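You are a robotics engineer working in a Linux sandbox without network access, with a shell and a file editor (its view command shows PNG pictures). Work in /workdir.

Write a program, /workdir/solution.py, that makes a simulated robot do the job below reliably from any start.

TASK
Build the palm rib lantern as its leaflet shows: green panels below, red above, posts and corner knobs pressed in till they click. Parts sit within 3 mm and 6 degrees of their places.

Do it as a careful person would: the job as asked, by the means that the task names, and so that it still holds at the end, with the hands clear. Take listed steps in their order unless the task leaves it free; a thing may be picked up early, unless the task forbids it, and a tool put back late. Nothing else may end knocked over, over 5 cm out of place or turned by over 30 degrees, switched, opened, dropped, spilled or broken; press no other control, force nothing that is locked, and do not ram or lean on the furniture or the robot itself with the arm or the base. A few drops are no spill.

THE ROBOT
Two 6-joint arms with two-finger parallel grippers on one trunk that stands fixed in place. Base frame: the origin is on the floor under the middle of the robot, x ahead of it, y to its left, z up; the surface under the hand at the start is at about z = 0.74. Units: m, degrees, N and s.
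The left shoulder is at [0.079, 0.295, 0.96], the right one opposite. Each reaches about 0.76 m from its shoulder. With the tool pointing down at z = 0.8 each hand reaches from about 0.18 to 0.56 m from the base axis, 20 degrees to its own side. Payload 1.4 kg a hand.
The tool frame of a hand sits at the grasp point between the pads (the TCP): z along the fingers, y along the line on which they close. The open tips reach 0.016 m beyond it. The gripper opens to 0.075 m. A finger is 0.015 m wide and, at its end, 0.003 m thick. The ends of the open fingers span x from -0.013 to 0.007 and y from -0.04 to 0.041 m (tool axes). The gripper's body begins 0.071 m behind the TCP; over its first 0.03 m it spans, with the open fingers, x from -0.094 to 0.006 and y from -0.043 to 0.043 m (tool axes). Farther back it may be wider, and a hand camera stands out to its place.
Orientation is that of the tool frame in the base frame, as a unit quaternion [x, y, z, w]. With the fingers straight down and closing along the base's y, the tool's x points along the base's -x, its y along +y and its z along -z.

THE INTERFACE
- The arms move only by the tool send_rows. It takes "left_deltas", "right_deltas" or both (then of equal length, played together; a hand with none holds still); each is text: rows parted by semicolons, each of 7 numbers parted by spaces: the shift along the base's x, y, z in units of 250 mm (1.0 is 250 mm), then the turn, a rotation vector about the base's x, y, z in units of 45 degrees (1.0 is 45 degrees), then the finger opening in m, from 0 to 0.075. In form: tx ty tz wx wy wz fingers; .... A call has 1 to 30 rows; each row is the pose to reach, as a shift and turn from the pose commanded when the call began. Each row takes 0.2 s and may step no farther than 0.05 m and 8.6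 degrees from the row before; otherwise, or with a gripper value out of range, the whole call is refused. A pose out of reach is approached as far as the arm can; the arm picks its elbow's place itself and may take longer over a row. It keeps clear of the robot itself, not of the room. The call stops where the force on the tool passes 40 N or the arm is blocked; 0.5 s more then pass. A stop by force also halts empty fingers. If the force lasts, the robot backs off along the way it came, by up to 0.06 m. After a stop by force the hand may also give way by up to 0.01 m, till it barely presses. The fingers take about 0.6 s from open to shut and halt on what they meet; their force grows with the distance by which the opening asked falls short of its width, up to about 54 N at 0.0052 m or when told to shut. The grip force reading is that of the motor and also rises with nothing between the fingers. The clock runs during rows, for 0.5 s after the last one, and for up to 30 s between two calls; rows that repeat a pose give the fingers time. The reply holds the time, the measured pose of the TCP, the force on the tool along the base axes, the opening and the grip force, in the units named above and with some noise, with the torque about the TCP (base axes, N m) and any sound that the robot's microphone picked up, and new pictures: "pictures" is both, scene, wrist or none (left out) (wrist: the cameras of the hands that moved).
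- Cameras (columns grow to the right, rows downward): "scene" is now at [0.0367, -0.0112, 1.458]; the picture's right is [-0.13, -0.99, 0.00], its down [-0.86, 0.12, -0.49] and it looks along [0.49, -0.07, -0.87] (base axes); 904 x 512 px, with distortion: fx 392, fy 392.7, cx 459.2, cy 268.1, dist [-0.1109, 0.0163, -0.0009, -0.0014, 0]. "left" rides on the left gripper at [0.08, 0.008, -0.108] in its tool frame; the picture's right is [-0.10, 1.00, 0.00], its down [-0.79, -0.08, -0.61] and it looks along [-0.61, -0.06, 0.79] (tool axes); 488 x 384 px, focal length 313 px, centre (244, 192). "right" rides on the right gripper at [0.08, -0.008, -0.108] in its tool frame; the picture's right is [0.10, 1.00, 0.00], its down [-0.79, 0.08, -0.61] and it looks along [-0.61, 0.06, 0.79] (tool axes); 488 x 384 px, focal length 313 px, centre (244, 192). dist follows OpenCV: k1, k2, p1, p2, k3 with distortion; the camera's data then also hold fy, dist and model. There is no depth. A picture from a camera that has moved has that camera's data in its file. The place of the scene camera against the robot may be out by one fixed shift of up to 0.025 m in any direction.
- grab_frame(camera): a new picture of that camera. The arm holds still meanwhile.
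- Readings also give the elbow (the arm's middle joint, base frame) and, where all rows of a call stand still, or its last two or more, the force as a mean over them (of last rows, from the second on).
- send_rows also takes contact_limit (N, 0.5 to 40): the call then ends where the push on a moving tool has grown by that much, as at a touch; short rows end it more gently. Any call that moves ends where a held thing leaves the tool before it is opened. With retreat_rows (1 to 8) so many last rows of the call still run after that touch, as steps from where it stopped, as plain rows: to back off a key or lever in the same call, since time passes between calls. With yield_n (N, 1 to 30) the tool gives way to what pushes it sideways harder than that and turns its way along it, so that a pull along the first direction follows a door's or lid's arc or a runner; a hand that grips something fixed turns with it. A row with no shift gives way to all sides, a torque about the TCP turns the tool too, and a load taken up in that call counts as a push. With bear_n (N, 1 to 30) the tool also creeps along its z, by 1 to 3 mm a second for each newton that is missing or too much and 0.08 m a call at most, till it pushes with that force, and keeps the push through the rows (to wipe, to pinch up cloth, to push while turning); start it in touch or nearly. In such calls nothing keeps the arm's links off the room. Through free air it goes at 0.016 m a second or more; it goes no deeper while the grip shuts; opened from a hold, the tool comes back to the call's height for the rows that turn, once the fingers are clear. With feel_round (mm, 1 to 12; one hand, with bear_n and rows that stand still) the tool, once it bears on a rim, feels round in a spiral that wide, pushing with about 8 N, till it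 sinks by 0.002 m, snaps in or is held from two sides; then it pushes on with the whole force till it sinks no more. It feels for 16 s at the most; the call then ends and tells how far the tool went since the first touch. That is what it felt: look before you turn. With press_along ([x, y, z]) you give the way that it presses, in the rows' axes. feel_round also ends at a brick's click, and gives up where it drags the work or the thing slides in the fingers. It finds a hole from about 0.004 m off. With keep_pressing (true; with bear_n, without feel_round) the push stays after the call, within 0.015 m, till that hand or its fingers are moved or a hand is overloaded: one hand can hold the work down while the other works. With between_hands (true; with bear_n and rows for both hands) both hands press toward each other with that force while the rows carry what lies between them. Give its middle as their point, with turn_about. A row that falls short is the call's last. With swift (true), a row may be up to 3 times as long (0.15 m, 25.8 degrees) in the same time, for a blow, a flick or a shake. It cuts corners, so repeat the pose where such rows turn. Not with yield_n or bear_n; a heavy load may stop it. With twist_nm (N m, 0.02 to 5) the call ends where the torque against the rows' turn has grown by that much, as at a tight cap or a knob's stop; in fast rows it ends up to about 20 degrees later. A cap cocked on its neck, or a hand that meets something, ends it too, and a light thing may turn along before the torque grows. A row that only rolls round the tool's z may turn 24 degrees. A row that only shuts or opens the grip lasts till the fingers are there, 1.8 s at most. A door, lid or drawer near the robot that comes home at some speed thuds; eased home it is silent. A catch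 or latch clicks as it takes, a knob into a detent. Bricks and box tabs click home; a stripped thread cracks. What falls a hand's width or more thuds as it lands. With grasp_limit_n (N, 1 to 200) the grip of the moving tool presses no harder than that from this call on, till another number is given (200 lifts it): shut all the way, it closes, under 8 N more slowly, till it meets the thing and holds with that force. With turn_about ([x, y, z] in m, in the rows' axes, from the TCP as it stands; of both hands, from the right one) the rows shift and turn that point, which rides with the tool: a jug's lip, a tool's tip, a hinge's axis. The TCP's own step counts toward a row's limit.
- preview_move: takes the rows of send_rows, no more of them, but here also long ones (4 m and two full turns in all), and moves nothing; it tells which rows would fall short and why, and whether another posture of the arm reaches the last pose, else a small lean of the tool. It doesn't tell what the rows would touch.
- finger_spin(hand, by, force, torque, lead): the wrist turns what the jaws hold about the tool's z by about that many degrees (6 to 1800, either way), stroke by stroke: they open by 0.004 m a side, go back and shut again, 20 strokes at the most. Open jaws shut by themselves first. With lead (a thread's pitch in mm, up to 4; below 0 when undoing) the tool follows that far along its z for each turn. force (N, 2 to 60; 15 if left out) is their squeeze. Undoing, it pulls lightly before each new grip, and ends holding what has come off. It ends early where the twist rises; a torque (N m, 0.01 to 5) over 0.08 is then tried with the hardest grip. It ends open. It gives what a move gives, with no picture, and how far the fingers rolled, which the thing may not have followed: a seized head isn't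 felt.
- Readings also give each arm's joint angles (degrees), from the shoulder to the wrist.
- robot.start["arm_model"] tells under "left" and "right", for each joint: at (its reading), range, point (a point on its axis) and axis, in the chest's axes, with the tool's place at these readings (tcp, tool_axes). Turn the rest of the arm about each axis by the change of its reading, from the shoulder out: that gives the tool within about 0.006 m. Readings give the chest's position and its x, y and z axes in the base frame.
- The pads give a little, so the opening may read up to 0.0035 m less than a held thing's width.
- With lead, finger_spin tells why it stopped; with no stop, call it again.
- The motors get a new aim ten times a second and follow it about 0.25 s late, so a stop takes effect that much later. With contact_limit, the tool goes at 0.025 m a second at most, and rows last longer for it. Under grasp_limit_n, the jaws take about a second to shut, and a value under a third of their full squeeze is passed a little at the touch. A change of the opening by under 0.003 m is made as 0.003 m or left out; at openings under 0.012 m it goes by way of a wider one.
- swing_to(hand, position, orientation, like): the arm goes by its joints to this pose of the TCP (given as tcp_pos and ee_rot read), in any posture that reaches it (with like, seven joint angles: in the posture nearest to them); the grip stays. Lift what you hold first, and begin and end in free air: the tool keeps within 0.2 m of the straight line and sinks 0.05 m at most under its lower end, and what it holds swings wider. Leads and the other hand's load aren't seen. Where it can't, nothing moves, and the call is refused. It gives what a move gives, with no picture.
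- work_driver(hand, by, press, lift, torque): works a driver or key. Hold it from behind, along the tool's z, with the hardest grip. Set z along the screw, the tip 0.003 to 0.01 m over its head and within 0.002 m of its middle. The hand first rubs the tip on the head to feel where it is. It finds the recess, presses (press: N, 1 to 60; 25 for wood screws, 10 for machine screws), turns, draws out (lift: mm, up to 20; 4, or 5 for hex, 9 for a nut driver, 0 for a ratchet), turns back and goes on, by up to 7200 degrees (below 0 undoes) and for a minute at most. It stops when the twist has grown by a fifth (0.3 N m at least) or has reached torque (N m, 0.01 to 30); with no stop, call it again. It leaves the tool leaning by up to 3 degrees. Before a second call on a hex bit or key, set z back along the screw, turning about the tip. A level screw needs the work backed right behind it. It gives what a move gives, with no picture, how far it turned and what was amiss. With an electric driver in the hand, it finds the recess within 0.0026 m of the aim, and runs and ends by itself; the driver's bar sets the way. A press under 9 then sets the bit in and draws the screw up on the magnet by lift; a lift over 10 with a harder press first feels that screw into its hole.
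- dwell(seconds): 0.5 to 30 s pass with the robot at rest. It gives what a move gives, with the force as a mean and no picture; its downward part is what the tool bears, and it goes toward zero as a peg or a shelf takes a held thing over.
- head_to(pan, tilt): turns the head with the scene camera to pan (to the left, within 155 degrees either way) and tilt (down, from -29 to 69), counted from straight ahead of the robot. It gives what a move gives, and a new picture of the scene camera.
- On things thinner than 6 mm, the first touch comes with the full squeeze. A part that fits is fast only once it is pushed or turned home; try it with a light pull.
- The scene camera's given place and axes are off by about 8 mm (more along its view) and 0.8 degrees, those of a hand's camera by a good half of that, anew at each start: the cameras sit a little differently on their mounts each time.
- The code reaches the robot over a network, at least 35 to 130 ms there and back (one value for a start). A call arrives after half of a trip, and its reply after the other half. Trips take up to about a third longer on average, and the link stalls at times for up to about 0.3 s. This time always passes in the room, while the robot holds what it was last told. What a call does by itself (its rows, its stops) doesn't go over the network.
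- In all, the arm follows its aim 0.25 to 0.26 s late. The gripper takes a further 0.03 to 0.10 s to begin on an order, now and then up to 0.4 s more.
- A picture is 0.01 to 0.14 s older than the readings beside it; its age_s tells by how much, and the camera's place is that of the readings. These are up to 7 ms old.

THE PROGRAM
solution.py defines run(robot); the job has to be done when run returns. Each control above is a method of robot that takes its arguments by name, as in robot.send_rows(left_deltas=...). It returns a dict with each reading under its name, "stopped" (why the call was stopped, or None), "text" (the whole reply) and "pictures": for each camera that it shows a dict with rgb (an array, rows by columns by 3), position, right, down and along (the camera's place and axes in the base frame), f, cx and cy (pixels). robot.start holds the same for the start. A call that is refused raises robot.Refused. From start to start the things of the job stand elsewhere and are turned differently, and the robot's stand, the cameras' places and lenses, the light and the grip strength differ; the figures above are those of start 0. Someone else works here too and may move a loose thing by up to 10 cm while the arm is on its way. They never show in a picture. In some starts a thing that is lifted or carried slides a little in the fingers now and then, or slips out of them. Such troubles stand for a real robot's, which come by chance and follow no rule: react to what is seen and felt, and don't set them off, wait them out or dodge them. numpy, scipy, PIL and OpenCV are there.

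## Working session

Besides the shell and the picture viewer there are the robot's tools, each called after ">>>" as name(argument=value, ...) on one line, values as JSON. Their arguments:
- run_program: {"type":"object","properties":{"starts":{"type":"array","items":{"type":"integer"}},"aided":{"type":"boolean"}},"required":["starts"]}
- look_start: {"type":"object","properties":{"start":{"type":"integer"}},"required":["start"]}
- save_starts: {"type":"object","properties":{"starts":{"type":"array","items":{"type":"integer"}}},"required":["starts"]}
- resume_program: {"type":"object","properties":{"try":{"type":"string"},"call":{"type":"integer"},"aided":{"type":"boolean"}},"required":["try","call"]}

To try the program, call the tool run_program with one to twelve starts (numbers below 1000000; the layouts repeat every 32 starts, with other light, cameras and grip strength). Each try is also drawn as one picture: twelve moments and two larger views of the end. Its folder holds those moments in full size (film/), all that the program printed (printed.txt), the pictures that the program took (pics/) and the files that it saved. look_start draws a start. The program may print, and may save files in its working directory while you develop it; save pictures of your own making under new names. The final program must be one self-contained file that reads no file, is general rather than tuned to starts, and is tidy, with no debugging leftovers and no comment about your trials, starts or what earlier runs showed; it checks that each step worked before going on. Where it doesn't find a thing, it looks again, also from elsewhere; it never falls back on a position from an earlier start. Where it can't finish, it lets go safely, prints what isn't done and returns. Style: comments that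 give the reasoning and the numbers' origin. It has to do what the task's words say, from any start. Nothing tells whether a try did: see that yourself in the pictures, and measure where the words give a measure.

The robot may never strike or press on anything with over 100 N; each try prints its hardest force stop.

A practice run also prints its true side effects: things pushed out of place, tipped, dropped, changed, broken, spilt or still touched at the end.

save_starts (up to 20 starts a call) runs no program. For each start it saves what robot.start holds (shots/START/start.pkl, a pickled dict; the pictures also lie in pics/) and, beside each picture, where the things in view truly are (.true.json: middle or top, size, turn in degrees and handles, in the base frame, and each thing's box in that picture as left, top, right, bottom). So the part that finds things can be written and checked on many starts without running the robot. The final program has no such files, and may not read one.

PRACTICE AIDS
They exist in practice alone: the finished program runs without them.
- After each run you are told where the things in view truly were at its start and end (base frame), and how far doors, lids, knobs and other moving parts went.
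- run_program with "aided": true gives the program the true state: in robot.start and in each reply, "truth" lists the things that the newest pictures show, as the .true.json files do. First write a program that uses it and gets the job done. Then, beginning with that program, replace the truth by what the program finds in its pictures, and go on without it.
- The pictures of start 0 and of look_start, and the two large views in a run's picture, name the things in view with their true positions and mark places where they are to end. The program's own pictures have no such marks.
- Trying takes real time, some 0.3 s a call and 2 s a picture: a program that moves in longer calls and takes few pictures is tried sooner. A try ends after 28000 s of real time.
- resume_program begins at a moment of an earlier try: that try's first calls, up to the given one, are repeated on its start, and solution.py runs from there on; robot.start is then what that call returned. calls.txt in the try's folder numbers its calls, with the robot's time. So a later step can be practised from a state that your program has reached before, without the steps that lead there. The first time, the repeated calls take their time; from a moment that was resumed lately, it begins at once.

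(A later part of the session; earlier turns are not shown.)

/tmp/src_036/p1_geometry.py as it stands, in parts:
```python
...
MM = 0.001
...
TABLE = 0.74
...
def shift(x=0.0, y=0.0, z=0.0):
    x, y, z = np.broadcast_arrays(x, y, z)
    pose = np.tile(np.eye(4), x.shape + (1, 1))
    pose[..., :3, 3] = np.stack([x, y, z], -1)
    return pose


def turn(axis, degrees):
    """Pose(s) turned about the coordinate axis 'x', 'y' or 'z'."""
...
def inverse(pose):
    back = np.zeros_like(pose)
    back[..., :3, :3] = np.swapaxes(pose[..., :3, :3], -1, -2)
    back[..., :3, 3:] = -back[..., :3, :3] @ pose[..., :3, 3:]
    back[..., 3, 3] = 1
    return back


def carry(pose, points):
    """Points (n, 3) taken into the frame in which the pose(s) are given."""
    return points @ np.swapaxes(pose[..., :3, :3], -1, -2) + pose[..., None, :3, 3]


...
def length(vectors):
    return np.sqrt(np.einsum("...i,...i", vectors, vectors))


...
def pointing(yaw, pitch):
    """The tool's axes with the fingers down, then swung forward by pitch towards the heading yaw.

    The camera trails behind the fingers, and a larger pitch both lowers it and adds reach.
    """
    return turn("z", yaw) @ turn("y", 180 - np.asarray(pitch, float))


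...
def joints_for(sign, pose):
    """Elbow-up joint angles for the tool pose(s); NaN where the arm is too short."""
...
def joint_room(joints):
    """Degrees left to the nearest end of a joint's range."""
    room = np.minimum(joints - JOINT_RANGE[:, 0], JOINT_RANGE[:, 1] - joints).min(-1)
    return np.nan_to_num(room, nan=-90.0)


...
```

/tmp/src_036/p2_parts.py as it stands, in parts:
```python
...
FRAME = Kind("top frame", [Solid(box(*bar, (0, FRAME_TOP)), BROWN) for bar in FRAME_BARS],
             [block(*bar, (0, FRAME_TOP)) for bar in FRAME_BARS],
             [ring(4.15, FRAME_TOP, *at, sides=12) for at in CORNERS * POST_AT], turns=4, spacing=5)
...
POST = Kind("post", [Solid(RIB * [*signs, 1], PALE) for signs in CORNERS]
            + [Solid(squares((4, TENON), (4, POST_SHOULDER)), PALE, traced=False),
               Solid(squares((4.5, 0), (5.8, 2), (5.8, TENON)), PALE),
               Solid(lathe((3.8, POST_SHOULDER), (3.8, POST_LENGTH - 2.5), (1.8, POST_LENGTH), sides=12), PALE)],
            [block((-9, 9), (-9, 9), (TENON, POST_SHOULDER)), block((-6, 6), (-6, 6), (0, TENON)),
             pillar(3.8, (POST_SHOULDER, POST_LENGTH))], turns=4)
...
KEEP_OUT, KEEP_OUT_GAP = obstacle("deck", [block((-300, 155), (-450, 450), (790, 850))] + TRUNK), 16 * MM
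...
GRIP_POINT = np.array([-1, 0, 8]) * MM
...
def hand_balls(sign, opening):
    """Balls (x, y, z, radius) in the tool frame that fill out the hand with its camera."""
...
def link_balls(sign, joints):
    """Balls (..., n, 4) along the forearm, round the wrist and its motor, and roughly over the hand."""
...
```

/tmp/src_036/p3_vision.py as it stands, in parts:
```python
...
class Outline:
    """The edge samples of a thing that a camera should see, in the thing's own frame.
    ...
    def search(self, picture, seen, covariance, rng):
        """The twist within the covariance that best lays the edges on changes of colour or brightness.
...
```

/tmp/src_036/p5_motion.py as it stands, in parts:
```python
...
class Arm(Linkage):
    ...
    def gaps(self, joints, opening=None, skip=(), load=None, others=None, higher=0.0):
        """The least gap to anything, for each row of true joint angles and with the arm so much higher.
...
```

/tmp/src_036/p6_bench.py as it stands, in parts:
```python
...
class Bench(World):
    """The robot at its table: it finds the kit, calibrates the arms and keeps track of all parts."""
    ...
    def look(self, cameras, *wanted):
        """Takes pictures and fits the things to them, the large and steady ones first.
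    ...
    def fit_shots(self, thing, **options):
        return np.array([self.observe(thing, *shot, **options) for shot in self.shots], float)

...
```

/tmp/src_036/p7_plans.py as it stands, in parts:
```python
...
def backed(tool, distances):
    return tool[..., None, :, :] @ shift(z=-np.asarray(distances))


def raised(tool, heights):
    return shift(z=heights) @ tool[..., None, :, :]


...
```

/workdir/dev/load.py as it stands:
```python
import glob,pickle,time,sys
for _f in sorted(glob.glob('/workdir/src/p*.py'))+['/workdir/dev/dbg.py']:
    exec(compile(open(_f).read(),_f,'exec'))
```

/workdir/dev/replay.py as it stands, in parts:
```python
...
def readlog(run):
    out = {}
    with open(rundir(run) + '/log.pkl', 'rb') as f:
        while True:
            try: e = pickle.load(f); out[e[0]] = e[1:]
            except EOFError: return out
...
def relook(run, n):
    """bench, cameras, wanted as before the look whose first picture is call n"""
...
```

View /workdir/runs/036_start33/film.png

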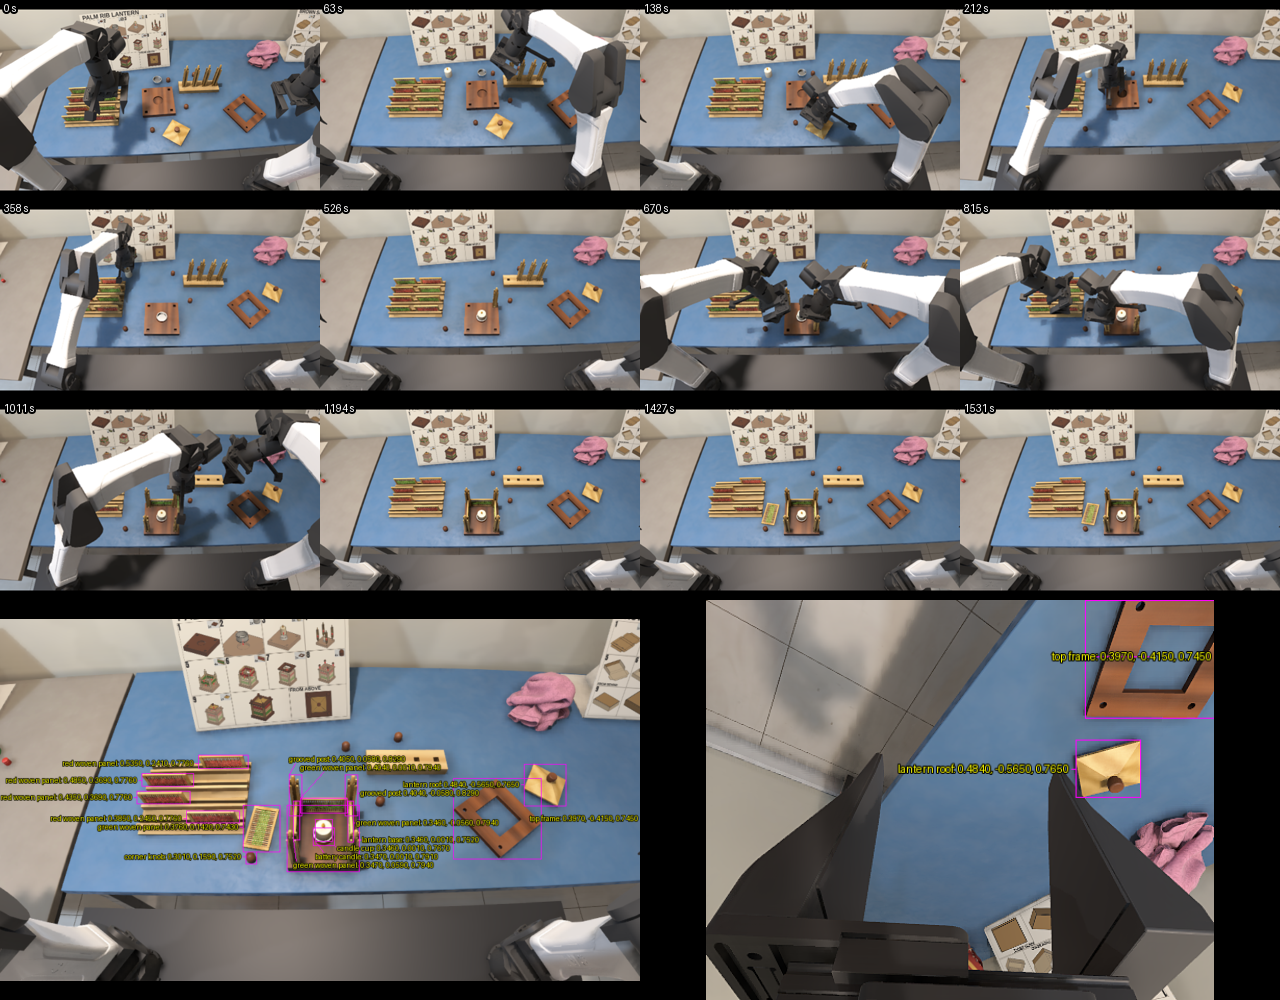

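```bash
cd /workdir && sed -n '114,157p;431,447p' runs/036_start4/dev.txt | cut -c1-260; cat dev/ov.py | head -30
```

```text
== #264 t=696 real=766 wait=622 cpu=55 post right cost 1.5 pitch 25 drop 0 from 596,-140 to 300,-55
  look #266 right | post [0.99] [-0.1 -0.7  0.5 -0.   0.1  0. ]
  look #268 right | post [0.97] [-0.3  0.1  0.1  0.   0.  -0.1]
  look #270 right | post [0.98] [-0.5  0.3 -0.6 -0.   0.3 -0. ]
  look #276 right left | post [0.93, 0.88, 0.9, 0.86, 0.89, 0.83, 0.84, 0.84, 0.79, 0.48, 0.77, 0.27, 0.69, 0.25, 0.69, 0.23] [ 0.1  0.1  0.3  0.1  0.2 -0.3] | base [1.0, 1.0] [ 0.1 -1.5 -0.3 -0.2  0.2 -0. ]
  look #280 right left | post [0.89, 0.9, 0.91, 0.89, 0.91, 0.89, 0.91, 0.9, 0.79, 0.54, 0.71, 0.82, 0.74, 0.87, 0.77, 0.8] [ 0.  -0.  -0.   0.   0.1 -0.1] | base [1.0, 1.0] [-0.3  0.1 -0.  -0.   0.1  0. ]
     lower #285 to 10.0 push 0.0 circle 0 -> [-0.25 -0.12  9.58 -0.07  0.06 -0.27] F [0.5, -0.4, -0.1] op 17.2 gf 52.9
     lower #286 to 0.0 push 0.0 circle 0 -> [-0.29 -0.03  1.05  0.08  0.06  0.11] F [0.3, 1.2, 0.6] op 17.2 gf 52.8
     lower #287 to 0.0 push 2.5 circle 0 -> [-1.24  0.15  0.78 -0.08 -0.06 -0.27] F [0.1, -1.5, 1.9] op 17.2 gf 52.5
   #291 send_rows {'heard': 'snap'}
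   done, off seat [0. 0. 0. 0. 0. 0.]
== #297 t=802 real=904 wait=755 cpu=61 post right cost 4.3 pitch 35 drop 0 from 597,-40 to 299,59
  look #299 right | post [0.91] [-0.9  0.2 -0.2  0.   0.   0.2]
  look #301 right | post [0.91] [ 0.1 -0.5 -0.2 -0.1  0.1 -0.1]
  look #303 right | post [0.88] [ 0.2  0.1 -0.2 -0.   0.2 -0.1]
  look #309 right left | post [0.88, 0.97] [ 0.3  0.1  0.2  0.1 -0.  -0.3] | base [1.0, 0.96] [-0.9  0.1 -0.4 -0.   0.1 -0. ]
  look #314 right left | post [0.92, 0.94] [ 0.1 -0.1 -0.1 -0.   0.1  0. ] | base [1.0, 0.95] [-0.3 -0.  -0.1 -0.1  0.   0. ]
     lower #319 to 10.0 push 0.0 circle 0 -> [-0.2  -0.28 10.15  0.12  0.06  0.21] F [-1.1, -2.1, -0.5] op 17.2 gf 52.6
     lower #320 to 0.0 push 0.0 circle 0 -> [ 0.05  0.08  1.06  0.15 -0.16  0.11] F [0.0, -1.4, 0.6] op 17.2 gf 52.7
     lower #321 to 0.0 push 2.5 circle 0 -> [-0.55 -0.3   0.44  0.08 -0.05  0.32] F [-0.2, -0.7, 1.8] op 17.2 gf 53.4
   #323 send_rows {'right hand out of reach, approached as far as the arm can': "row 9 (row 9: the arm would meet the robot's body; short by 0.004 m and 1.0 degrees)"}
   #325 send_rows {'right hand out of reach, approached as far as the arm can': "row 1 (row 1: the arm would meet the robot's body; short by 0.008 m and 1.0 degrees)"}
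   #327 send_rows {'right hand out of reach, approached as far as the arm can': "row 1 (row 1: the arm would meet the robot's body; short by 0.01 m and 2.0 degrees)"}
   #329 send_rows {'right hand out of reach, approached as far as the arm can': "row 1 (row 1: the arm would meet the robot's body; short by 0.013 m and 2.0 degrees)"}
   #331 send_rows {'right hand out of reach, approached as far as the arm can': "row 1 (row 1: the arm would meet the robot's body; short by 0.019 m and 3.0 degrees)"}
  look #332 right left | post [0.89, 0.96] [-0.4  0.   0.1 -0.   0.  -0. ] | base [0.96, 0.95] [-2.9 -1.6 -3.2 -0.3  0.7  0.2]
   #335 send_rows {'right hand out of reach, approached as far as the arm can': "row 1 (row 1: the arm would meet the robot's body; short by 0.008 m and 1.0 degrees)"}
   #337 send_rows {'right hand out of reach, approached as far as the arm can': "row 1 (row 1: the arm would meet the robot's body; short by 0.011 m and 2.0 degrees)"}
   #339 send_rows {'right hand out of reach, approached as far as the arm can': "row 1 (row 1: the arm would meet the robot's body; short by 0.014 m and 2.0 degrees)"}
   #341 send_rows {'right hand out of reach, approached as far as the arm can': "row 1 (row 1: the arm would meet the robot's body; short by 0.016 m and 3.0 degrees)"}
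   #343 send_rows {'right hand out of reach, approached as far as the arm can': "row 1 (row 1: the arm would meet the robot's body; short by 0.02 m and 4.0 degrees)"}
  look #344 right left | post [0.95, 0.94] [ 0.   0.  -0.  -0.   0.1  0. ] | base [0.99, 0.94] [-0.   0.1 -0.2  0.   0.1 -0. ]
   #347 send_rows {'right hand out of reach, approached as far as the arm can': "row 1 (row 1: the arm would meet the robot's body; short by 0.008 m and 1.0 degrees)"}
   #349 send_rows {'right hand out of reach, approached as far as the arm can': "row 1 (row 1: the arm would meet the robot's body; short by 0.011 m and 2.0 degrees)"}
   #351 send_rows {'right hand out of reach, approached as far as the arm can': "row 1 (row 1: the arm would meet the robot's body; short by 0.014 m and 2.0 degrees)"}
   #353 send_rows {'right hand out of reach, approached as far as the arm can': "row 1 (row 1: the arm would meet the robot's body; short by 0.016 m and 3.0 degrees)"}
   #355 send_rows {'right hand out of reach, approached as far as the arm can': "row 1 (row 1: the arm would meet the robot's body; short by 0.019 m and 4.0 degrees)"}
  look #356 right left | post [0.89, 0.96] [ 0.   0.   0.1  0.   0.1 -0. ] | base [0.99, 0.96] [-0.7  0.8 -0.3  0.   0.2  0.1]
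   #359 send_rows {'right hand out of reach, approached as far as the arm can': "row 1 (row 1: the arm would meet the robot's body; short by 0.007 m and 1.0 degrees)"}
   #361 send_rows {'right hand out of reach, approached as far as the arm can': "row 1 (row 1: the arm would meet the robot's body; short by 0.011 m and 2.0 degrees)"}
   #363 send_rows {'right hand out of reach, approached as far as the arm can': "row 1 (row 1: the arm would meet the robot's body; short by 0.013 m and 2.0 degrees)"}
   #365 send_rows {'right hand out of reach, approached as far as the arm can': "row 1 (row 1: the arm would meet the robot's body; short by 0.017 m and 3.0 degrees)"}
   #367 send_rows {'right hand out of reach, approached as far as the arm can': "row 1 (row 1: the arm would meet the robot's body; short by 0.019 m and 4.0 degrees)"}
   done, off seat [0. 0. 0. 0. 0. 0.]
== #782 t=2675 real=3287 wait=3061 cpu=131 green panel left cost 2.1 pitch 32 drop 32 from 415,2 to 416,3
  look #785 left right | green panel [0.94, 0.88, 0.91, 0.87, 0.99, 0.88, 0.97, 0.88, 0.98, 0.86, 0.51, 0.34, 0.39, 0.27, 0.33, 0.22] [-1.7 -0.   0.2 -0.   1.  -0. ] | base [None, 0.86] [-1.2 -9.1 -1.1 -0.3 -0.   1.9]
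  look #789 left right | green panel [0.98, 0.85, 0.98, 0.85, 0.99, 0.77, 0.5, 0.82, 0.45, 0.81, 0.36, 0.37, 0.32, 0.38, 0.25, 0.25] [ 0.1  0.2  0.4  0.1 -0.2  0.1] | base [None, 0.99] [ 0.7 -2.  -0.2  0.1 -0.2  1.6]
     lower #792 to 140.0 push 0.0 circle 0 -> [  0.22   0.35 139.02   0.13   0.01   0.21] F [1.5, -0.3, 0.2] op 5.0 gf 52.5
     lower #793 to 130.0 push 0.0 circle 0 -> [  0.27  -0.36 130.91   0.12  -0.09  -0.06] F [-1.7, 0.7, -1.5] op 5.0 gf 53.8
     lower #794 to 120.0 push 0.0 circle 0 -> [  0.17   1.05 118.32   0.13   0.01   0.19] F [-2.7, 1.9, -1.6] op 5.0 gf 53.1
     lower #795 to 110.0 push 0.0 circle 0 -> [  0.62  -0.21 111.05   0.03  -0.42   0.17] F [-1.0, 1.0, -0.2] op 5.0 gf 53.0
     lower #796 to 80.0 push 0.0 circle 0 -> [ 0.21  0.34 81.34 -0.05 -0.17  0.22] F [1.1, 0.0, 0.0] op 5.0 gf 53.0
     lower #797 to 45.0 push 0.0 circle 0 -> [ 1.06 -0.17 46.3   0.12 -0.26 -0.07] F [0.1, 0.6, 0.6] op 5.0 gf 52.6
     lower #798 to 32.0 push 0.0 circle 0 -> [ 0.62  1.13 32.44  0.23 -0.27  0.14] F [4.8, -2.4, -0.6] op 5.0 gf 53.3
  look #802 left right | base [0.97, 1.0] [ 1.2 -0.6  0.1  0.1 -0.1  0.9] | green panel [None, 0.62, None, 0.65, None, 0.65, None, 0.65, None, 0.12, None, 0.07, None, 0.19, None, 0.2] [-0.1  1.6  0.1  0.9  0.2  1. ]
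   done, off seat [ 0.22  0.43 -0.09  0.8   0.08  0.03]
== #807 t=2752 real=3375 wait=3144 cpu=137 green panel left cost 4.1 pitch 30 drop 24 from 485,335 to 361,-67
  look #809 left | green panel [0.98] [-1.   0.7  0.1  0.1  0.1 -0. ]
  look #811 left | green panel [0.93] [-0.5 -0.6  0.4 -0.2  0.2  0.1]
  look #813 left | green panel [0.97] [-0.8 -0.4  0.2 -0.1  0.2 -0.1]
  look #819 left right | green panel [0.89, 0.72, 0.93, 0.72, 0.89, 0.71, 0.88, 0.83, 0.91, 0.78, 0.47, 0.79, 0.43, 0.4, 0.25, 0.36] [ 0.7  0.  -1.  -0.2  0.3 -0. ] | base [None, 1.0] [ 0.3  1.1  0.4  0.1 -0.1  0.1]
# ov.py run n... : overlays after redoing the looks that begin at these calls
exec(open('/workdir/dev/replay.py').read())
_obs=World.observe; _sh={}
def _o(self,t,*a,**k):
    r=_obs(self,t,*a,**k); _sh.setdefault(t,[]).append(r if r is None else round(float(r),2)); return r
World.observe=_o
ims=[]; run=sys.argv[1]
for n in sys.argv[2:]:
    if '_' in n: run=n; continue
    b,cams,w=relook(run,int(n)); _sh.clear()
    try: r=b.look(cams,*w)
    except Exception as e: r=repr(e)
    print(n,r,[(t.kind.name,_sh.get(t)) for t in w])
    ims+=[overlay(b,p,c) for p,c in b.shots]
sheet(ims,2,'/tmp/m.png')
```

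```bash
cd /workdir && export OMP_NUM_THREADS=1 OPENBLAS_NUM_THREADS=1; tail -3 runs/036_start4/dev.txt | cut -c1-200; grep -n "snap" runs/036_start4/dev.txt; grep -c "robot's body" runs/03*/dev.txt | grep -v ':0'; cat > /tmp/t3.py <<'E'
exec(open('/workdir/dev/replay.py').read())
log=readlog('036_start4')
for n in list(range(321,333))+list(range(366,375)):
    name,kw,o=log[n]
    rows=[r.split() for r in kw.get('right_deltas','').split(';')]
    print(n,name,o.get('t'),o.get('right_tcp_pos'),o.get('right_wrist_force'),len(rows),[round(float(v)*250,1) for v in rows[-1][:3]], [round(float(v)*250,1) for v in rows[len(rows)//2][:3]])
print('\n'.join(l for l in log[323][2]['text'].split('\n') if not l.startswith(('left','chest','head'))))
E
python3 /tmp/t3.py; python3 dev/ov.py 036_start4 388
```

```text
   done, off seat [-0.04 -0.49  0.76 -0.16  0.25  0.11]
ALL DONE
Not done: a post has not clicked.
99:   #223 send_rows {'heard': 'snap'}
111:   #257 send_rows {'heard': 'snap'}
123:   #291 send_rows {'heard': 'snap'}
569:   #1126 send_rows {'heard': 'snap'}
580:   #1157 send_rows {'heard': 'snap'}
591:   #1190 send_rows {'heard': 'snap, pop'}
610:   #1244 send_rows {'heard': 'snap, snap'}
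runs/030_start26/dev.txt:19
runs/036_start4/dev.txt:20
321 send_rows 880.7 [0.2896, 0.0691, 0.8528] [-0.2, -0.7, 1.8] 10 [-5.0, -6.2, -9.1] [-6.8, -4.8, -10.2]
322 send_rows 882.0 [0.2905, 0.0693, 0.8536] [-0.4, -0.9, -0.3] 4 [5.0, 6.2, 9.2] [5.0, 6.2, 9.2]
323 send_rows 884.4 [0.2878, 0.0672, 0.8499] [-1.2, -1.8, 12.0] 22 [0.0, 0.0, 0.0] [-26.7, -43.5, -47.7]
324 send_rows 885.6 [0.2887, 0.0677, 0.8502] [-0.2, 0.9, 12.2] 3 [2.4, 2.3, 2.4] [2.4, 2.3, 2.4]
325 send_rows 886.5 [0.2885, 0.0673, 0.85] [-2.0, 1.0, 12.1] 22 [0.0, 0.0, 0.0] [-36.9, -59.4, -61.6]
326 send_rows 887.7 [0.2889, 0.0674, 0.8502] [-0.9, -0.1, 11.4] 3 [1.7, 2.2, 2.3] [1.7, 2.2, 2.3]
327 send_rows 888.5 [0.2888, 0.0673, 0.85] [-1.3, -0.2, 12.0] 22 [0.0, -0.0, 0.0] [-47.9, -77.0, -74.3]
328 send_rows 889.7 [0.2889, 0.0674, 0.8502] [-2.1, -2.0, 11.5] 3 [1.4, 2.2, 2.3] [1.4, 2.2, 2.3]
329 send_rows 890.5 [0.2889, 0.0673, 0.8498] [-1.4, -0.6, 11.4] 22 [0.0, -0.0, 0.0] [-59.3, -95.0, -85.3]
330 send_rows 891.7 [0.2894, 0.068, 0.8503] [0.0, 0.4, 12.9] 3 [1.3, 2.2, 2.5] [1.3, 2.2, 2.5]
331 send_rows 892.5 [0.2891, 0.0679, 0.8501] [-0.3, -0.6, 12.7] 22 [-0.0, -0.0, 0.0] [-70.9, -113.3, -94.5]
332 grab_frame None None None 1 [] []
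366 send_rows 922.9 [0.2896, 0.068, 0.8501] [-0.9, 1.6, 12.5] 3 [-0.9, 0.3, -0.8] [-0.9, 0.3, -0.8]
367 send_rows 923.7 [0.2896, 0.068, 0.8501] [-0.9, 0.9, 13.5] 22 [0.0, -0.0, 0.0] [-71.3, -114.5, -93.1]
368 send_rows 924.9 [0.2896, 0.068, 0.8501] [-1.1, 0.1, 12.3] 3 [-0.8, 0.3, 0.1] [-0.8, 0.3, 0.1]
369 send_rows 926.1 [0.2789, 0.0527, 0.8293] [-1.5, -0.9, 5.7] 2 [0.0, 0.0, 0.0] [0.0, 0.0, 0.0]
370 send_rows 928.1 [0.2391, 0.0244, 0.8226] [0.9, 1.7, -0.1] 7 [-31.8, -14.1, 13.0] [-28.0, -12.4, 11.5]
371 send_rows 934.5 [0.239, 0.0241, 0.8225] [-0.2, 0.7, -0.3] 1 [] []
372 swing_to 935.3 [0.2555, 0.0519, 0.859] [1.5, 3.5, -0.2] 1 [] []
373 send_rows 942.0 [0.1778, -0.4934, 1.0373] [0.0, -1.3, 1.3] 28 [-80.7, -545.9, 173.8] [88.2, -304.3, 151.9]
374 grab_frame None None None 1 [] []
t: 884.4
right_tcp_pos: [0.2878, 0.0672, 0.8499]
right_ee_rot: [0.011, 0.955, 0.021, 0.297]
right_wrist_force: [-1.2, -1.8, 12.0]
right_torque: [0.09, -0.03, 0.02]
right_opening: 0.0172
right_finger_force: 53.2
right_joint angles: [64.8, 28.9, 0.0, 100.6, 32.2, 120.0, 61.1]
right_elbow: [0.123, -0.166, 1.1909]
right hand out of reach, approached as far as the arm can: row 9 (row 9: the arm would meet the robot's body; short by 0.004 m and 1.0 degrees)
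right joints allow a turn about the tool's z of: [0.0, -110.0]
388 [True, True] [('green panel', [0.87, 0.9, 0.89, 0.83, 0.91, 0.84, 0.63, 0.79, 0.77, 0.37, 0.42, 0.88, 0.48, 0.72, 0.18, 0.67]), ('base', [0.04, 0.0])]
```

View /tmp/m.png

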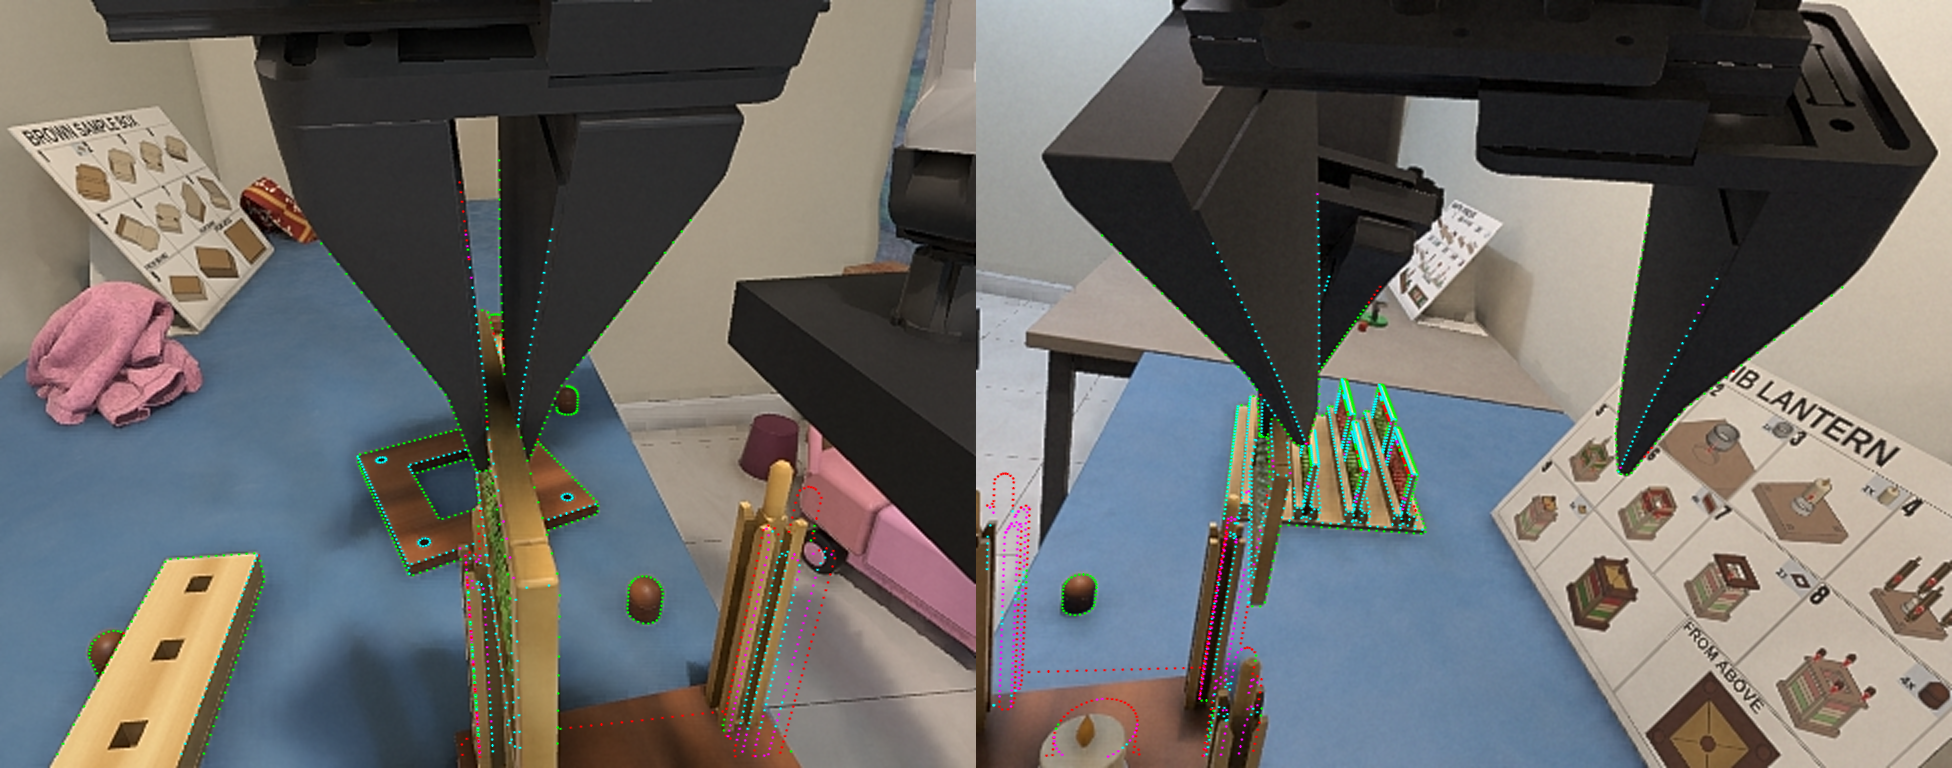

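```bash
cd /workdir && export OMP_NUM_THREADS=1 OPENBLAS_NUM_THREADS=1; grep -B8 -A12 '#412' runs/036_start33/dev.txt | cut -c1-220; cat > /tmp/t3.py <<'E'
exec(open('/workdir/dev/replay.py').read())
log=readlog('036_start33')
for n in range(406,414):
    name,kw,o=log[n]
    rows=[r.split() for r in kw.get('left_deltas','').split(';')]
    print(n,name,o.get('t'),o.get('left_tcp_pos'),o.get('left_wrist_force'),o.get('left_opening'),len(rows),[round(float(v)*250,1) for v in rows[-1][:3]], o.get('stopped'))
print([[round(float(v)*250) for v in r.split()[:3]] for r in log[412][1]['left_deltas'].split(';')])
# pulses needed
import collections,re
cnt=collections.defaultdict(list)
for d in sorted(glob.glob('/workdir/runs/03[0126]_*')+glob.glob('/workdir/runs/029_*')):
    if not os.path.exists(d+'/log.pkl'): continue
    log=readlog(os.path.basename(d)); k=0; out=[]
    for n,(name,kw,o) in log.items():
        t=kw.get('left_deltas') or kw.get('right_deltas') or ''
        rows=t.split(';')
        if len(rows)==22 and max(abs(float(v)) for v in rows[-1].split()[:6])<1e-3: k+=1
        if 'snap' in (o.get('heard') or ''): out.append(k); k=0
    print(os.path.basename(d),out,end=' | ')
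E
python3 /tmp/t3.py
```

```text
     lower #393 to 45.0 push 0.0 circle 0 -> [-1.22 -0.33 44.24 -0.2   0.16 -0.36] F [-2.4, 4.0, -1.2] op 4.9 gf 59.8
     lower #394 to 8.0 push 0.0 circle 0 -> [ 0.75  0.18  8.76  0.11  0.04 -0.19] F [-2.2, 0.8, 1.2] op 4.9 gf 60.1
  look #398 left right | base [1.0, None] [ 0.4  0.2  0.1 -0.   0.   0.2] | green panel [None, 0.7, None, 0.71, None, 0.73, None, 0.74, None, 0.13, 0.82, 0.06, 0.81, 0.09, 0.78, 0.16] [ 0.1  0.1 -0.5 -0.1  0.1  0.1]
   done, off seat [-0.12 -0.09 -0.52 -0.03  0.09 -0.07]
== #402 t=1194 real=1433 wait=1277 cpu=73 green panel left cost 1.7 pitch 20 drop 8 from 527,376 to 289,3
  look #404 left | green panel [0.93] [-0.3 -1.7  0.  -0.9 -0.  -0.2]
  look #406 left | green panel [0.98] [ 0.1 -0.3 -0.2 -0.1 -0.  -0. ]
  look #408 left | green panel [0.9] [-0.2  0.3  0.   0.2 -0.1  0. ]
   #412 send_rows {'stopped': 'stopped in row 30 (left hand): the held thing left the tool; the commanded pose is now the measured one', 'heard': 'thud'}
Trouble: the fingers stand 0 mm apart, so do not hold the green panel.
  lost: ['green panel']
  look #417 left
  look #419 left
  look #421 left
  look #423 left
  look #425 left
== #425 t=1260 real=1503 wait=1332 cpu=88 green panel left cost 0.6 pitch 20 drop 8 from 451,237 to 289,3
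  look #427 left | green panel [0.1, 0.26, 0.1, 0.29] False
Trouble: the green panel is not where it was.
  lost: ['green panel']
  look #433 left
406 grab_frame None None None None 1 [] None
407 send_rows 1202.5 [0.538, 0.3637, 0.8134] [0.2, -0.4, 0.9] 0.0278 6 [0.3, 10.5, -28.5] None
408 grab_frame None None None None 1 [] None
409 send_rows 1209.0 [0.5351, 0.3644, 0.8092] [-1.7, -0.3, 0.2] 0.0278 29 [-0.1, -0.3, -0.0] None
410 send_rows 1210.4 [0.5356, 0.3645, 0.8104] [-1.6, -0.4, -0.4] 0.0049 2 [0.0, 0.0, 0.0] None
411 send_rows 1212.8 [0.5343, 0.3648, 0.8462] [-0.2, 0.5, -1.5] 0.0049 9 [-0.1, 0.0, 40.9] None
412 send_rows 1219.6 [0.3786, 0.1074, 1.0368] [-0.9, 0.5, 0.0] 0.0 30 [-158.2, -259.5, 183.8] stopped in row 30 (left hand): the held thing left the tool; the commanded pose is now the measured one
413 swing_to 1220.3 [0.3787, 0.1078, 1.037] [0.6, -0.3, 0.0] 0.0 1 [] None
[[0, 0, 12], [0, 0, 36], [-3, 0, 68], [-9, -1, 106], [-18, -2, 145], [-32, -3, 183], [-47, -5, 216], [-62, -6, 243], [-74, -7, 261], [-80, -8, 269], [-80, -8, 269], [-80, -11, 268], [-79, -17, 266], [-79, -25, 263], [-80, -35, 260], [-80, -46, 256], [-81, -59, 252], [-83, -73, 247], [-86, -88, 242], [-89, -103, 237], [-93, -120, 232], [-98, -136, 226], [-103, -152, 221], [-110, -169, 215], [-117, -185, 210], [-124, -201, 204], [-132, -216, 199], [-141, -231, 194], [-149, -246, 189], [-158, -259, 184]]
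029_start12 [2, 2, 1, 2, 1, 1, 1, 1] | 029_start13 [2, 2, 1, 2, 1, 1, 2, 1] | 029_start14 [] | 029_start15 [2, 2, 2, 1, 1, 1, 1, 1] | 029_start17 [2, 2, 3, 1, 1, 1, 1, 1] | 029_start2 [1, 1, 1, 2, 1, 1, 1, 1] | 030_start18 [2, 2, 2, 1, 1, 1, 1, 1] | 030_start19 [1, 2, 1, 1, 1, 1, 1, 1] | 030_start21 [1, 1, 1, 1, 1, 1, 1, 1] | 030_start22 [1, 1, 1, 2, 1, 1, 1] | 030_start23 [1, 1, 1, 1, 1, 1, 1, 1] | 030_start24 [1, 2, 2, 1, 1, 1, 1, 1] | 030_start25 [1, 1, 1, 1, 1, 1, 1, 1] | 030_start26 [] | 030_start30 [2, 2, 3, 2, 1, 1, 1, 1] | 030_start31 [] | 031_start0 [] | 032_start10 [1, 1, 2, 1, 1, 1, 1, 1] | 032_start16 [1, 2, 2, 2, 1, 1, 1] | 032_start20 [1, 2, 3, 1, 1, 1, 1, 1] | 032_start26 [] | 032_start27 [1, 1, 2, 3, 1, 1, 1, 1] | 032_start28 [2, 2, 2, 3, 1, 1, 1, 1] | 032_start3 [1, 2, 1, 1, 1, 1, 1, 1] | 032_start31 [1, 1, 1, 2, 1, 1, 1, 1] | 032_start4 [2, 2, 2, 2, 1, 1, 1] | 032_start5 [2, 1, 2, 3, 1, 1, 1] | 032_start6 [2, 2, 2, 1, 1, 1, 1, 1] | 032_start8 [2, 2, 1, 1, 1, 1, 1, 1] | 036_start12 [1, 2, 1, 2, 1, 1, 1, 1] | 036_start16 [1, 2, 2, 2, 1, 1, 1, 1] | 036_start26 [1, 2, 1, 1, 1, 1, 1, 1] | 036_start33 [1, 3, 1, 1] | 036_start39 [2, 2, 2, 1, 1, 1, 1, 1] | 036_start4 [2, 2, 2, 21, 1, 2, 3] | 036_start41 [2, 2, 2, 2, 1, 1, 1, 1] | 036_start42 [1, 1, 1, 2, 1, 1, 1, 1] | 036_start46 [2, 1, 2, 2, 1, 1, 1, 1] | 036_start5 [2, 1, 2, 3, 1, 1, 1, 1] | 036_start57 [2, 2, 1, 1, 1, 1, 1, 1] | 036_start61 [2, 3, 2, 1, 1, 1, 1, 1] | 
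```

```bash
cd /workdir && export OMP_NUM_THREADS=1 OPENBLAS_NUM_THREADS=1; grep -h "out of reach" runs/*/dev.txt runs/*/printed.txt 2>/dev/null | sed 's/^ *#[0-9]* //; s/[0-9][0-9.]*/N/g' | sort | uniq -c | sort -rn | cut -c1-250 | head; cat > /tmp/t3.py <<'E'
exec(open('/workdir/dev/replay.py').read())
log=readlog('036_start4'); o=log[322][2]
P=shift(*o['right_tcp_pos']); P[:3,:3]=Rotation.from_quat(o['right_ee_rot']).as_matrix()
for r in log[323][1]['right_deltas'].split(';')[:10]:
    v=np.array(r.split(),float); Q=P.copy(); Q[:3,3]+=v[:3]*.25; Q[:3,:3]=Rotation.from_rotvec(v[3:6]*45,degrees=True).as_matrix()@P[:3,:3]
    h=hand_balls(-1,0.017); g=KEEP_OUT.gaps(np.eye(4),carry(Q,h[:,:3]))-h[:,3]
    print((g.min()*1e3).round(1),joints_for(-1,Q).round())
E
python3 /tmp/t3.py
cat > /tmp/t4.py <<'E'
# looks at which the base was vouched for: shares of all witnesses
exec(open('/workdir/dev/replay.py').read())
import re
def spy(self,thing):
    if thing is not self.base: return False
    w=[p for p in self.things if p.parent is thing and p.kind in (POST,FRAME)]
    s=np.array([self.fit_shots(p,enough=2,doubt=4) for p in w]).ravel()
    px=[round(Outline(thing,self.things,*[sh[0],sh[1].pose]).pixels.sum()) for sh in self.shots]
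    print(CUR,'base',self.fit_shots(thing,enough=2).round(2),px,'witnesses',np.sort(s[~np.isnan(s)]).round(2),flush=True); return True
Bench.vouched_for=spy
for d in sorted(glob.glob('/workdir/runs/03[026]_*'))[int(sys.argv[1])::2]:
    run=os.path.basename(d); k=0
    if not os.path.exists(d+'/dev.txt'): continue
    for l in open(d+'/dev.txt'):
        m=re.search(r'look #(\d+).*\| base \[([^\]]*)\]',l)
        if not m: continue
        v=[float(x) for x in m[2].split(', ')[:2] if x!='None']
        if v and np.mean(v)<0.8 and k<4:
            k+=1; CUR=(run,m[1]); b,cams,w=relook(run,int(m[1]))
            try: b.look(cams,*w)
            except Exception as e: pass
E
python3 /tmp/t4.py 0 > /tmp/s0.txt 2>&1 & python3 /tmp/t4.py 1 > /tmp/s1.txt 2>&1; wait; cat /tmp/s0.txt /tmp/s1.txt | sort | cut -c1-150
```

```text
     22 send_rows {'left hand out of reach, approached as far as the arm can': "row N (row N: the arm would meet the robot's body; short by N m and N degrees)"}
     20 send_rows {'right hand out of reach, approached as far as the arm can': "row N (row N: the arm would meet the robot's body; short by N m and N degrees)"}
      1 send_rows {'right hand out of reach, approached as far as the arm can': 'row N (row N: joint N at its end (N is at the shoulder); short by N m and N degrees)'}
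      1 right hand out of reach, approached as far as the arm can: row N (row N: the arm would meet the robot's body; short by N m and N degrees)
      1 left hand out of reach, approached as far as the arm can: row N (row N: joint N at its end (N is at the shoulder); short by N m and N degrees)
      1 dict_keys(['stopped', 'text', 't', 'left_tcp_pos', 'left_ee_rot', 'left_wrist_force', 'left_torque', 'left_opening', 'left_finger_force', 'left_joint angles', 'left_elbow', 'left hand out of reach, approached as far as the arm can', 'right_tc
      1 <run_path>.Trouble: the right arm did not get all the way (out of reach)
      1     raise Trouble(f"the {self.side} arm did not get all the way ({reply['stopped'] or 'out of reach'})")
21.1 [ 65.  29. 101.  32. 120.  61.]
17.2 [ 65.  29. 101.  33. 119.  61.]
13.6 [ 64.  30. 102.  33. 119.  61.]
10.1 [ 64.  30. 102.  34. 119.  60.]
6.9 [ 64.  31. 102.  34. 118.  60.]
3.7 [ 64.  31. 103.  35. 118.  60.]
0.7 [ 64.  32. 103.  36. 118.  60.]
-2.2 [ 64.  32. 103.  36. 117.  60.]
-4.9 [ 64.  33. 104.  37. 117.  60.]
-7.5 [ 64.  33. 104.  37. 117.  60.]
('030_start18', '526') base [0.69 0.89] [30, 90] witnesses [0.78 0.88 0.91 0.92 0.97 0.99 0.99]
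('030_start18', '797') base [0.48 0.99] [103, 152] witnesses [0.52 0.54 0.79 0.79 0.84 0.86 0.88 0.98]
('030_start22', '736') base [0.69  nan] [425, 0] witnesses [0.53 0.76 0.78 0.9  0.97 1.  ]
('030_start22', '750') base [0.72  nan] [398, 0] witnesses [0.46 0.78 0.82 0.83 0.94 0.95 1.  ]
('030_start22', '770') base [0.08  nan] [519, 24] witnesses [0.   0.03 0.03 0.11 0.13 0.15 0.18 0.19]
('030_start24', '461') base [0.78  nan] [21, 0] witnesses [0.96 0.98 0.98 1.   1.  ]
('030_start25', '425') base [0. 0.] [40, 77] witnesses [0.   0.01 0.04 0.1  0.11 0.19]
('032_start31', '750') base [0.68  nan] [496, 0] witnesses [0.5  0.55 0.71 0.79 0.92 0.93 0.98 1.  ]
('032_start5', '617') base [ nan 0.72] [0, 45] witnesses [0.9  0.9  0.92 0.94]
('032_start5', '622') base [ nan 0.68] [0, 48] witnesses [0.44 0.82 0.89 0.92]
('032_start5', '635') base [ nan 0.73] [0, 48] witnesses [0.77 0.86 0.9  0.92 0.93 0.97 0.98 1.  ]
('032_start6', '376') base [0.96 0.63] [315, 206] witnesses [0.58 0.92 0.95 0.95 0.96 0.96]
('036_start12', '407') base [ nan 0.74] [4, 126] witnesses [0.83 0.9  0.91 0.92 0.92 0.97]
('036_start33', '363') base [0.19 0.99] [154, 103] witnesses [0.86 0.88 0.92 0.94 0.98 1.  ]
('036_start39', '482') base [0.74  nan] [73, 0] witnesses [0.92 0.95 0.97 0.98 0.98]
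('036_start39', '667') base [0.66 0.77] [517, 33] witnesses [0.59 0.63 0.66 0.67 0.67 0.87 0.95 1.  ]
('036_start39', '667') base [0.74 0.88] [500, 33] witnesses [0.56 0.64 0.77 0.82 0.85 0.89 0.93 1.  ]
('036_start4', '388') base [0.04 0.  ] [93, 67] witnesses [0.1  0.17 0.18 0.94 0.97]
('036_start4', '391') base [0.11 0.05] [107, 67] witnesses [0.09 0.17 0.18 0.88 0.95]
('036_start4', '406') base [0.08 0.  ] [97, 67] witnesses [0.08 0.18 0.69 0.79 0.99]
('036_start4', '409') base [0.15 0.  ] [111, 67] witnesses [0.14 0.16 0.19 0.85 0.99]
('036_start42', '560') base [ nan 0.57] [0, 94] witnesses [0.76 0.84 0.95 0.95 0.95 0.98]
('036_start42', '563') base [ nan 0.74] [0, 94] witnesses [0.7  0.82 0.91 0.94 0.95 0.97]
('036_start46', '421') base [ nan 0.63] [4, 204] witnesses [0.74 0.81 0.83 0.87 0.92 0.96]
('036_start46', '495') base [ nan 0.75] [0, 59] witnesses [0.46 0.83 0.88 0.92 0.93 0.95]
('036_start46', '709') base [0.6 nan] [443, 0] witnesses [0.67 0.78 0.8  0.82 0.93 1.   1.  ]
('036_start46', '709') base [0.61  nan] [419, 0] witnesses [0.69 0.75 0.83 0.85 0.86 0.89 1.  ]
('036_start46', '712') base [0.6 nan] [443, 0] witnesses [0.7  0.76 0.79 0.8  0.93 1.   1.  ]
('036_start61', '430') base [0.78  nan] [21, 0] witnesses [0.91 0.96 0.97 0.98 1.  ]
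```

```bash
cd /workdir && export OMP_NUM_THREADS=1 OPENBLAS_NUM_THREADS=1; cat > /tmp/t3.py <<'E'
exec(open('/workdir/dev/replay.py').read())
np.set_printoptions(linewidth=200,suppress=True)
rest=shift(0,.03,.003)@turn('x',90)
for bx,by,yaw in ((340,0,0),(360,45,5),(310,-45,-5),(360,-50,5),(310,45,-5)):
  for wall in (0,90):
    out=[]
    for pitch in (-30,-15,0,15,30,45):
      best=(-90,)
      for head in (0,180):
        for spin in (0,180):
          for flip in (0,180):
            grip=inverse(rest)@shift(z=.0095)@pointing(head,pitch)@shift(*-GRIP_POINT)
            grip=shift(z=.03)@turn('y',flip)@shift(z=-.03)@grip
            seat=shift(bx*MM,by*MM,TABLE+.024)@turn('z',yaw+wall)@shift(y=.058)@turn('z',spin)
            if ((seat@grip)[:3,2]@(seat[:3,3]-[bx*MM,by*MM,0])*[1,1,0]).sum()>0 and (seat@grip)[:2,2]@(seat[:2,3]-[bx*MM,by*MM])>0: continue
            j=joints_for(1,raised(seat@grip,[.06,.155])); r=joint_room(j).min()
            if r>best[0]: best=(r,head,flip,j[0].round().tolist())
      out.append((pitch,round(best[0]),*best[1:]))
    print(bx,by,yaw,'wall',wall,*[o for o in out if o[1]>0],sep='\n   ')
E
python3 /tmp/t3.py | cut -c1-120 | head -70
```

```text
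Traceback (most recent call last):
  File "/tmp/t3.py", line 15, in <module>
    if ((seat@grip)[:3,2]@(seat[:3,3]-[bx*MM,by*MM,0])*[1,1,0]).sum()>0 and (seat@grip)[:2,2]@(seat[:2,3]-[bx*MM,by*MM])>0: continue
        ~~~~~~~~~~~~~~~~~~~~~~~~~~~~~~~~~~~~~~~~~~~~~~^~~~~~~~
TypeError: can't multiply sequence by non-int of type 'numpy.float64'
```

```bash
cd /workdir && export OMP_NUM_THREADS=1 OPENBLAS_NUM_THREADS=1; sed -i 's/if ((seat@grip)\[:3,2\].* and (seat@grip)\[:2,2\]/if (seat@grip)[:2,2]/' /tmp/t3.py; python3 /tmp/t3.py | cut -c1-120 | head -70
```

```text
340
   0
   0
   wall
   0
340
   0
   0
   wall
   90
360
   45
   5
   wall
   0
360
   45
   5
   wall
   90
310
   -45
   -5
   wall
   0
310
   -45
   -5
   wall
   90
360
   -50
   5
   wall
   0
360
   -50
   5
   wall
   90
   (0, 2, 0, 180, [81.0, 61.0, 111.0, -82.0, 176.0, -90.0])
310
   45
   -5
   wall
   0
310
   45
   -5
   wall
   90
```

```bash
cd /workdir && export OMP_NUM_THREADS=1 OPENBLAS_NUM_THREADS=1; cat > /tmp/t3.py <<'E'
exec(open('/workdir/dev/replay.py').read())
np.set_printoptions(linewidth=200,suppress=True)
res=[]
for x,z,tilt,lean in itertools.product((.38,.44,.5),(.96,1.0,1.04),(-45,-30,-15,0),(35,45,55)):
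    station=shift(x,0,z)@turn('y',tilt)@turn('x',lean)
    rest=shift(z=.003)@turn('x',90)@shift(z=-.03)
    G=[station@inverse(rest)@shift(.038,0,.0095)@pointing(0,p)@shift(*-GRIP_POINT) for p in (0,10,30)]
    T=station@shift(-.008,0,.053)@pointing(0,20)@shift(*-GRIP_POINT)
    jg=joints_for(1,backed(np.array(G),[0,.05])); jt=joints_for(-1,backed(T,[0,.085]))
    a=link_balls(1,jg[1,0]); b=link_balls(-1,jt[1]); b0=link_balls(-1,jt[0])
    ap=lambda a,b:(length(a[:,None,:3]-b[:,:3])-a[:,None,3]-b[:,3]).min()
    h1=hand_balls(1,.06); h2=hand_balls(-1,.028)
    fine=min(ap(np.c_[carry(g,h1[:,:3]),h1[:,3]],np.c_[carry(T,h2[:,:3]),h2[:,3]]) for g in G)
    res.append((min(joint_room(jg).min(),joint_room(jt).min()).round(),x,z,tilt,lean,jg[1,0].round(),jt[0].round(),round(ap(a,b)*1e3),round(ap(a[:10],b0[:10])*1e3),round(fine*1e3)))
for r in sorted(res,key=lambda r:-r[0])[:12]: print(*r)
E
python3 /tmp/t3.py
```

```text
Traceback (most recent call last):
  File "/tmp/t3.py", line 14, in <module>
    res.append((min(joint_room(jg).min(),joint_room(jt).min()).round(),x,z,tilt,lean,jg[1,0].round(),jt[0].round(),round(ap(a,b)*1e3),round(ap(a[:10],b0[:10])*1e3),round(fine*1e3)))
                                                                                                                   ~~~~~^^^^^^^^^^^^^
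ValueError: cannot convert float NaN to integer
```

```bash
cd /workdir && export OMP_NUM_THREADS=1 OPENBLAS_NUM_THREADS=1; sed -i 's/round(ap(a,b)\*1e3),round(ap(a\[:10\],b0\[:10\])\*1e3),round(fine\*1e3)/(ap(a,b)*1e3).round(),(ap(a[:10],b0[:10])*1e3).round(),(fine*1e3).round()/' /tmp/t3.py; python3 /tmp/t3.py
```

```text
47.0 0.5 1.04 -45 35 [23. 17. 92.  1. 58. 27.] [ 30.  -1. 116.  -7.  86.  24.] 59.0 187.0 11.0
46.0 0.44 1.0 -30 45 [29. 14. 94. 16. 68. 32.] [ 26.  -5. 124.  -3.  72.  34.] 59.0 178.0 11.0
45.0 0.44 1.04 -30 35 [25. 13. 92. 14. 57. 34.] [ 33.  -6. 108.  17.  85.  32.] 59.0 177.0 11.0
45.0 0.5 1.04 -45 45 [27. 16. 88.  9. 70. 24.] [ 24.  -0. 120. -16.  72.  26.] 59.0 187.0 11.0
44.0 0.38 0.96 -15 45 [ 30.  13. 101.  20.  65.  39.] [ 28.  -8. 127.   7.  70.  41.] 59.0 169.0 11.0
44.0 0.44 1.0 -30 35 [ 25.  13. 100.   5.  57.  34.] [ 33.  -5. 117.   8.  85.  32.] 59.0 177.0 11.0
43.0 0.38 1.04 -30 45 [33.  2. 98. 22. 72. 34.] [ 32. -19. 125.   8.  77.  36.] 59.0 174.0 11.0
43.0 0.5 0.96 -30 35 [22. 27. 90.  2. 54. 32.] [ 27.   8. 113.  -1.  81.  29.] 59.0 180.0 11.0
43.0 0.5 0.96 -30 45 [25. 27. 85. 13. 65. 29.] [ 22.   9. 118. -11.  68.  32.] 59.0 180.0 11.0
42.0 0.38 1.0 -15 35 [ 26.  10. 102.  16.  54.  41.] [ 34.  -7. 110.  28.  82.  40.] 59.0 167.0 11.0
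42.0 0.38 1.04 -30 35 [ 29.   1. 106.  11.  60.  36.] [ 40. -16. 117.  19.  91.  36.] 59.0 173.0 11.0
40.0 0.38 0.96 -15 35 [ 26.  12. 109.   7.  54.  41.] [ 34.  -6. 118.  19.  82.  40.] 59.0 167.0 11.0
```

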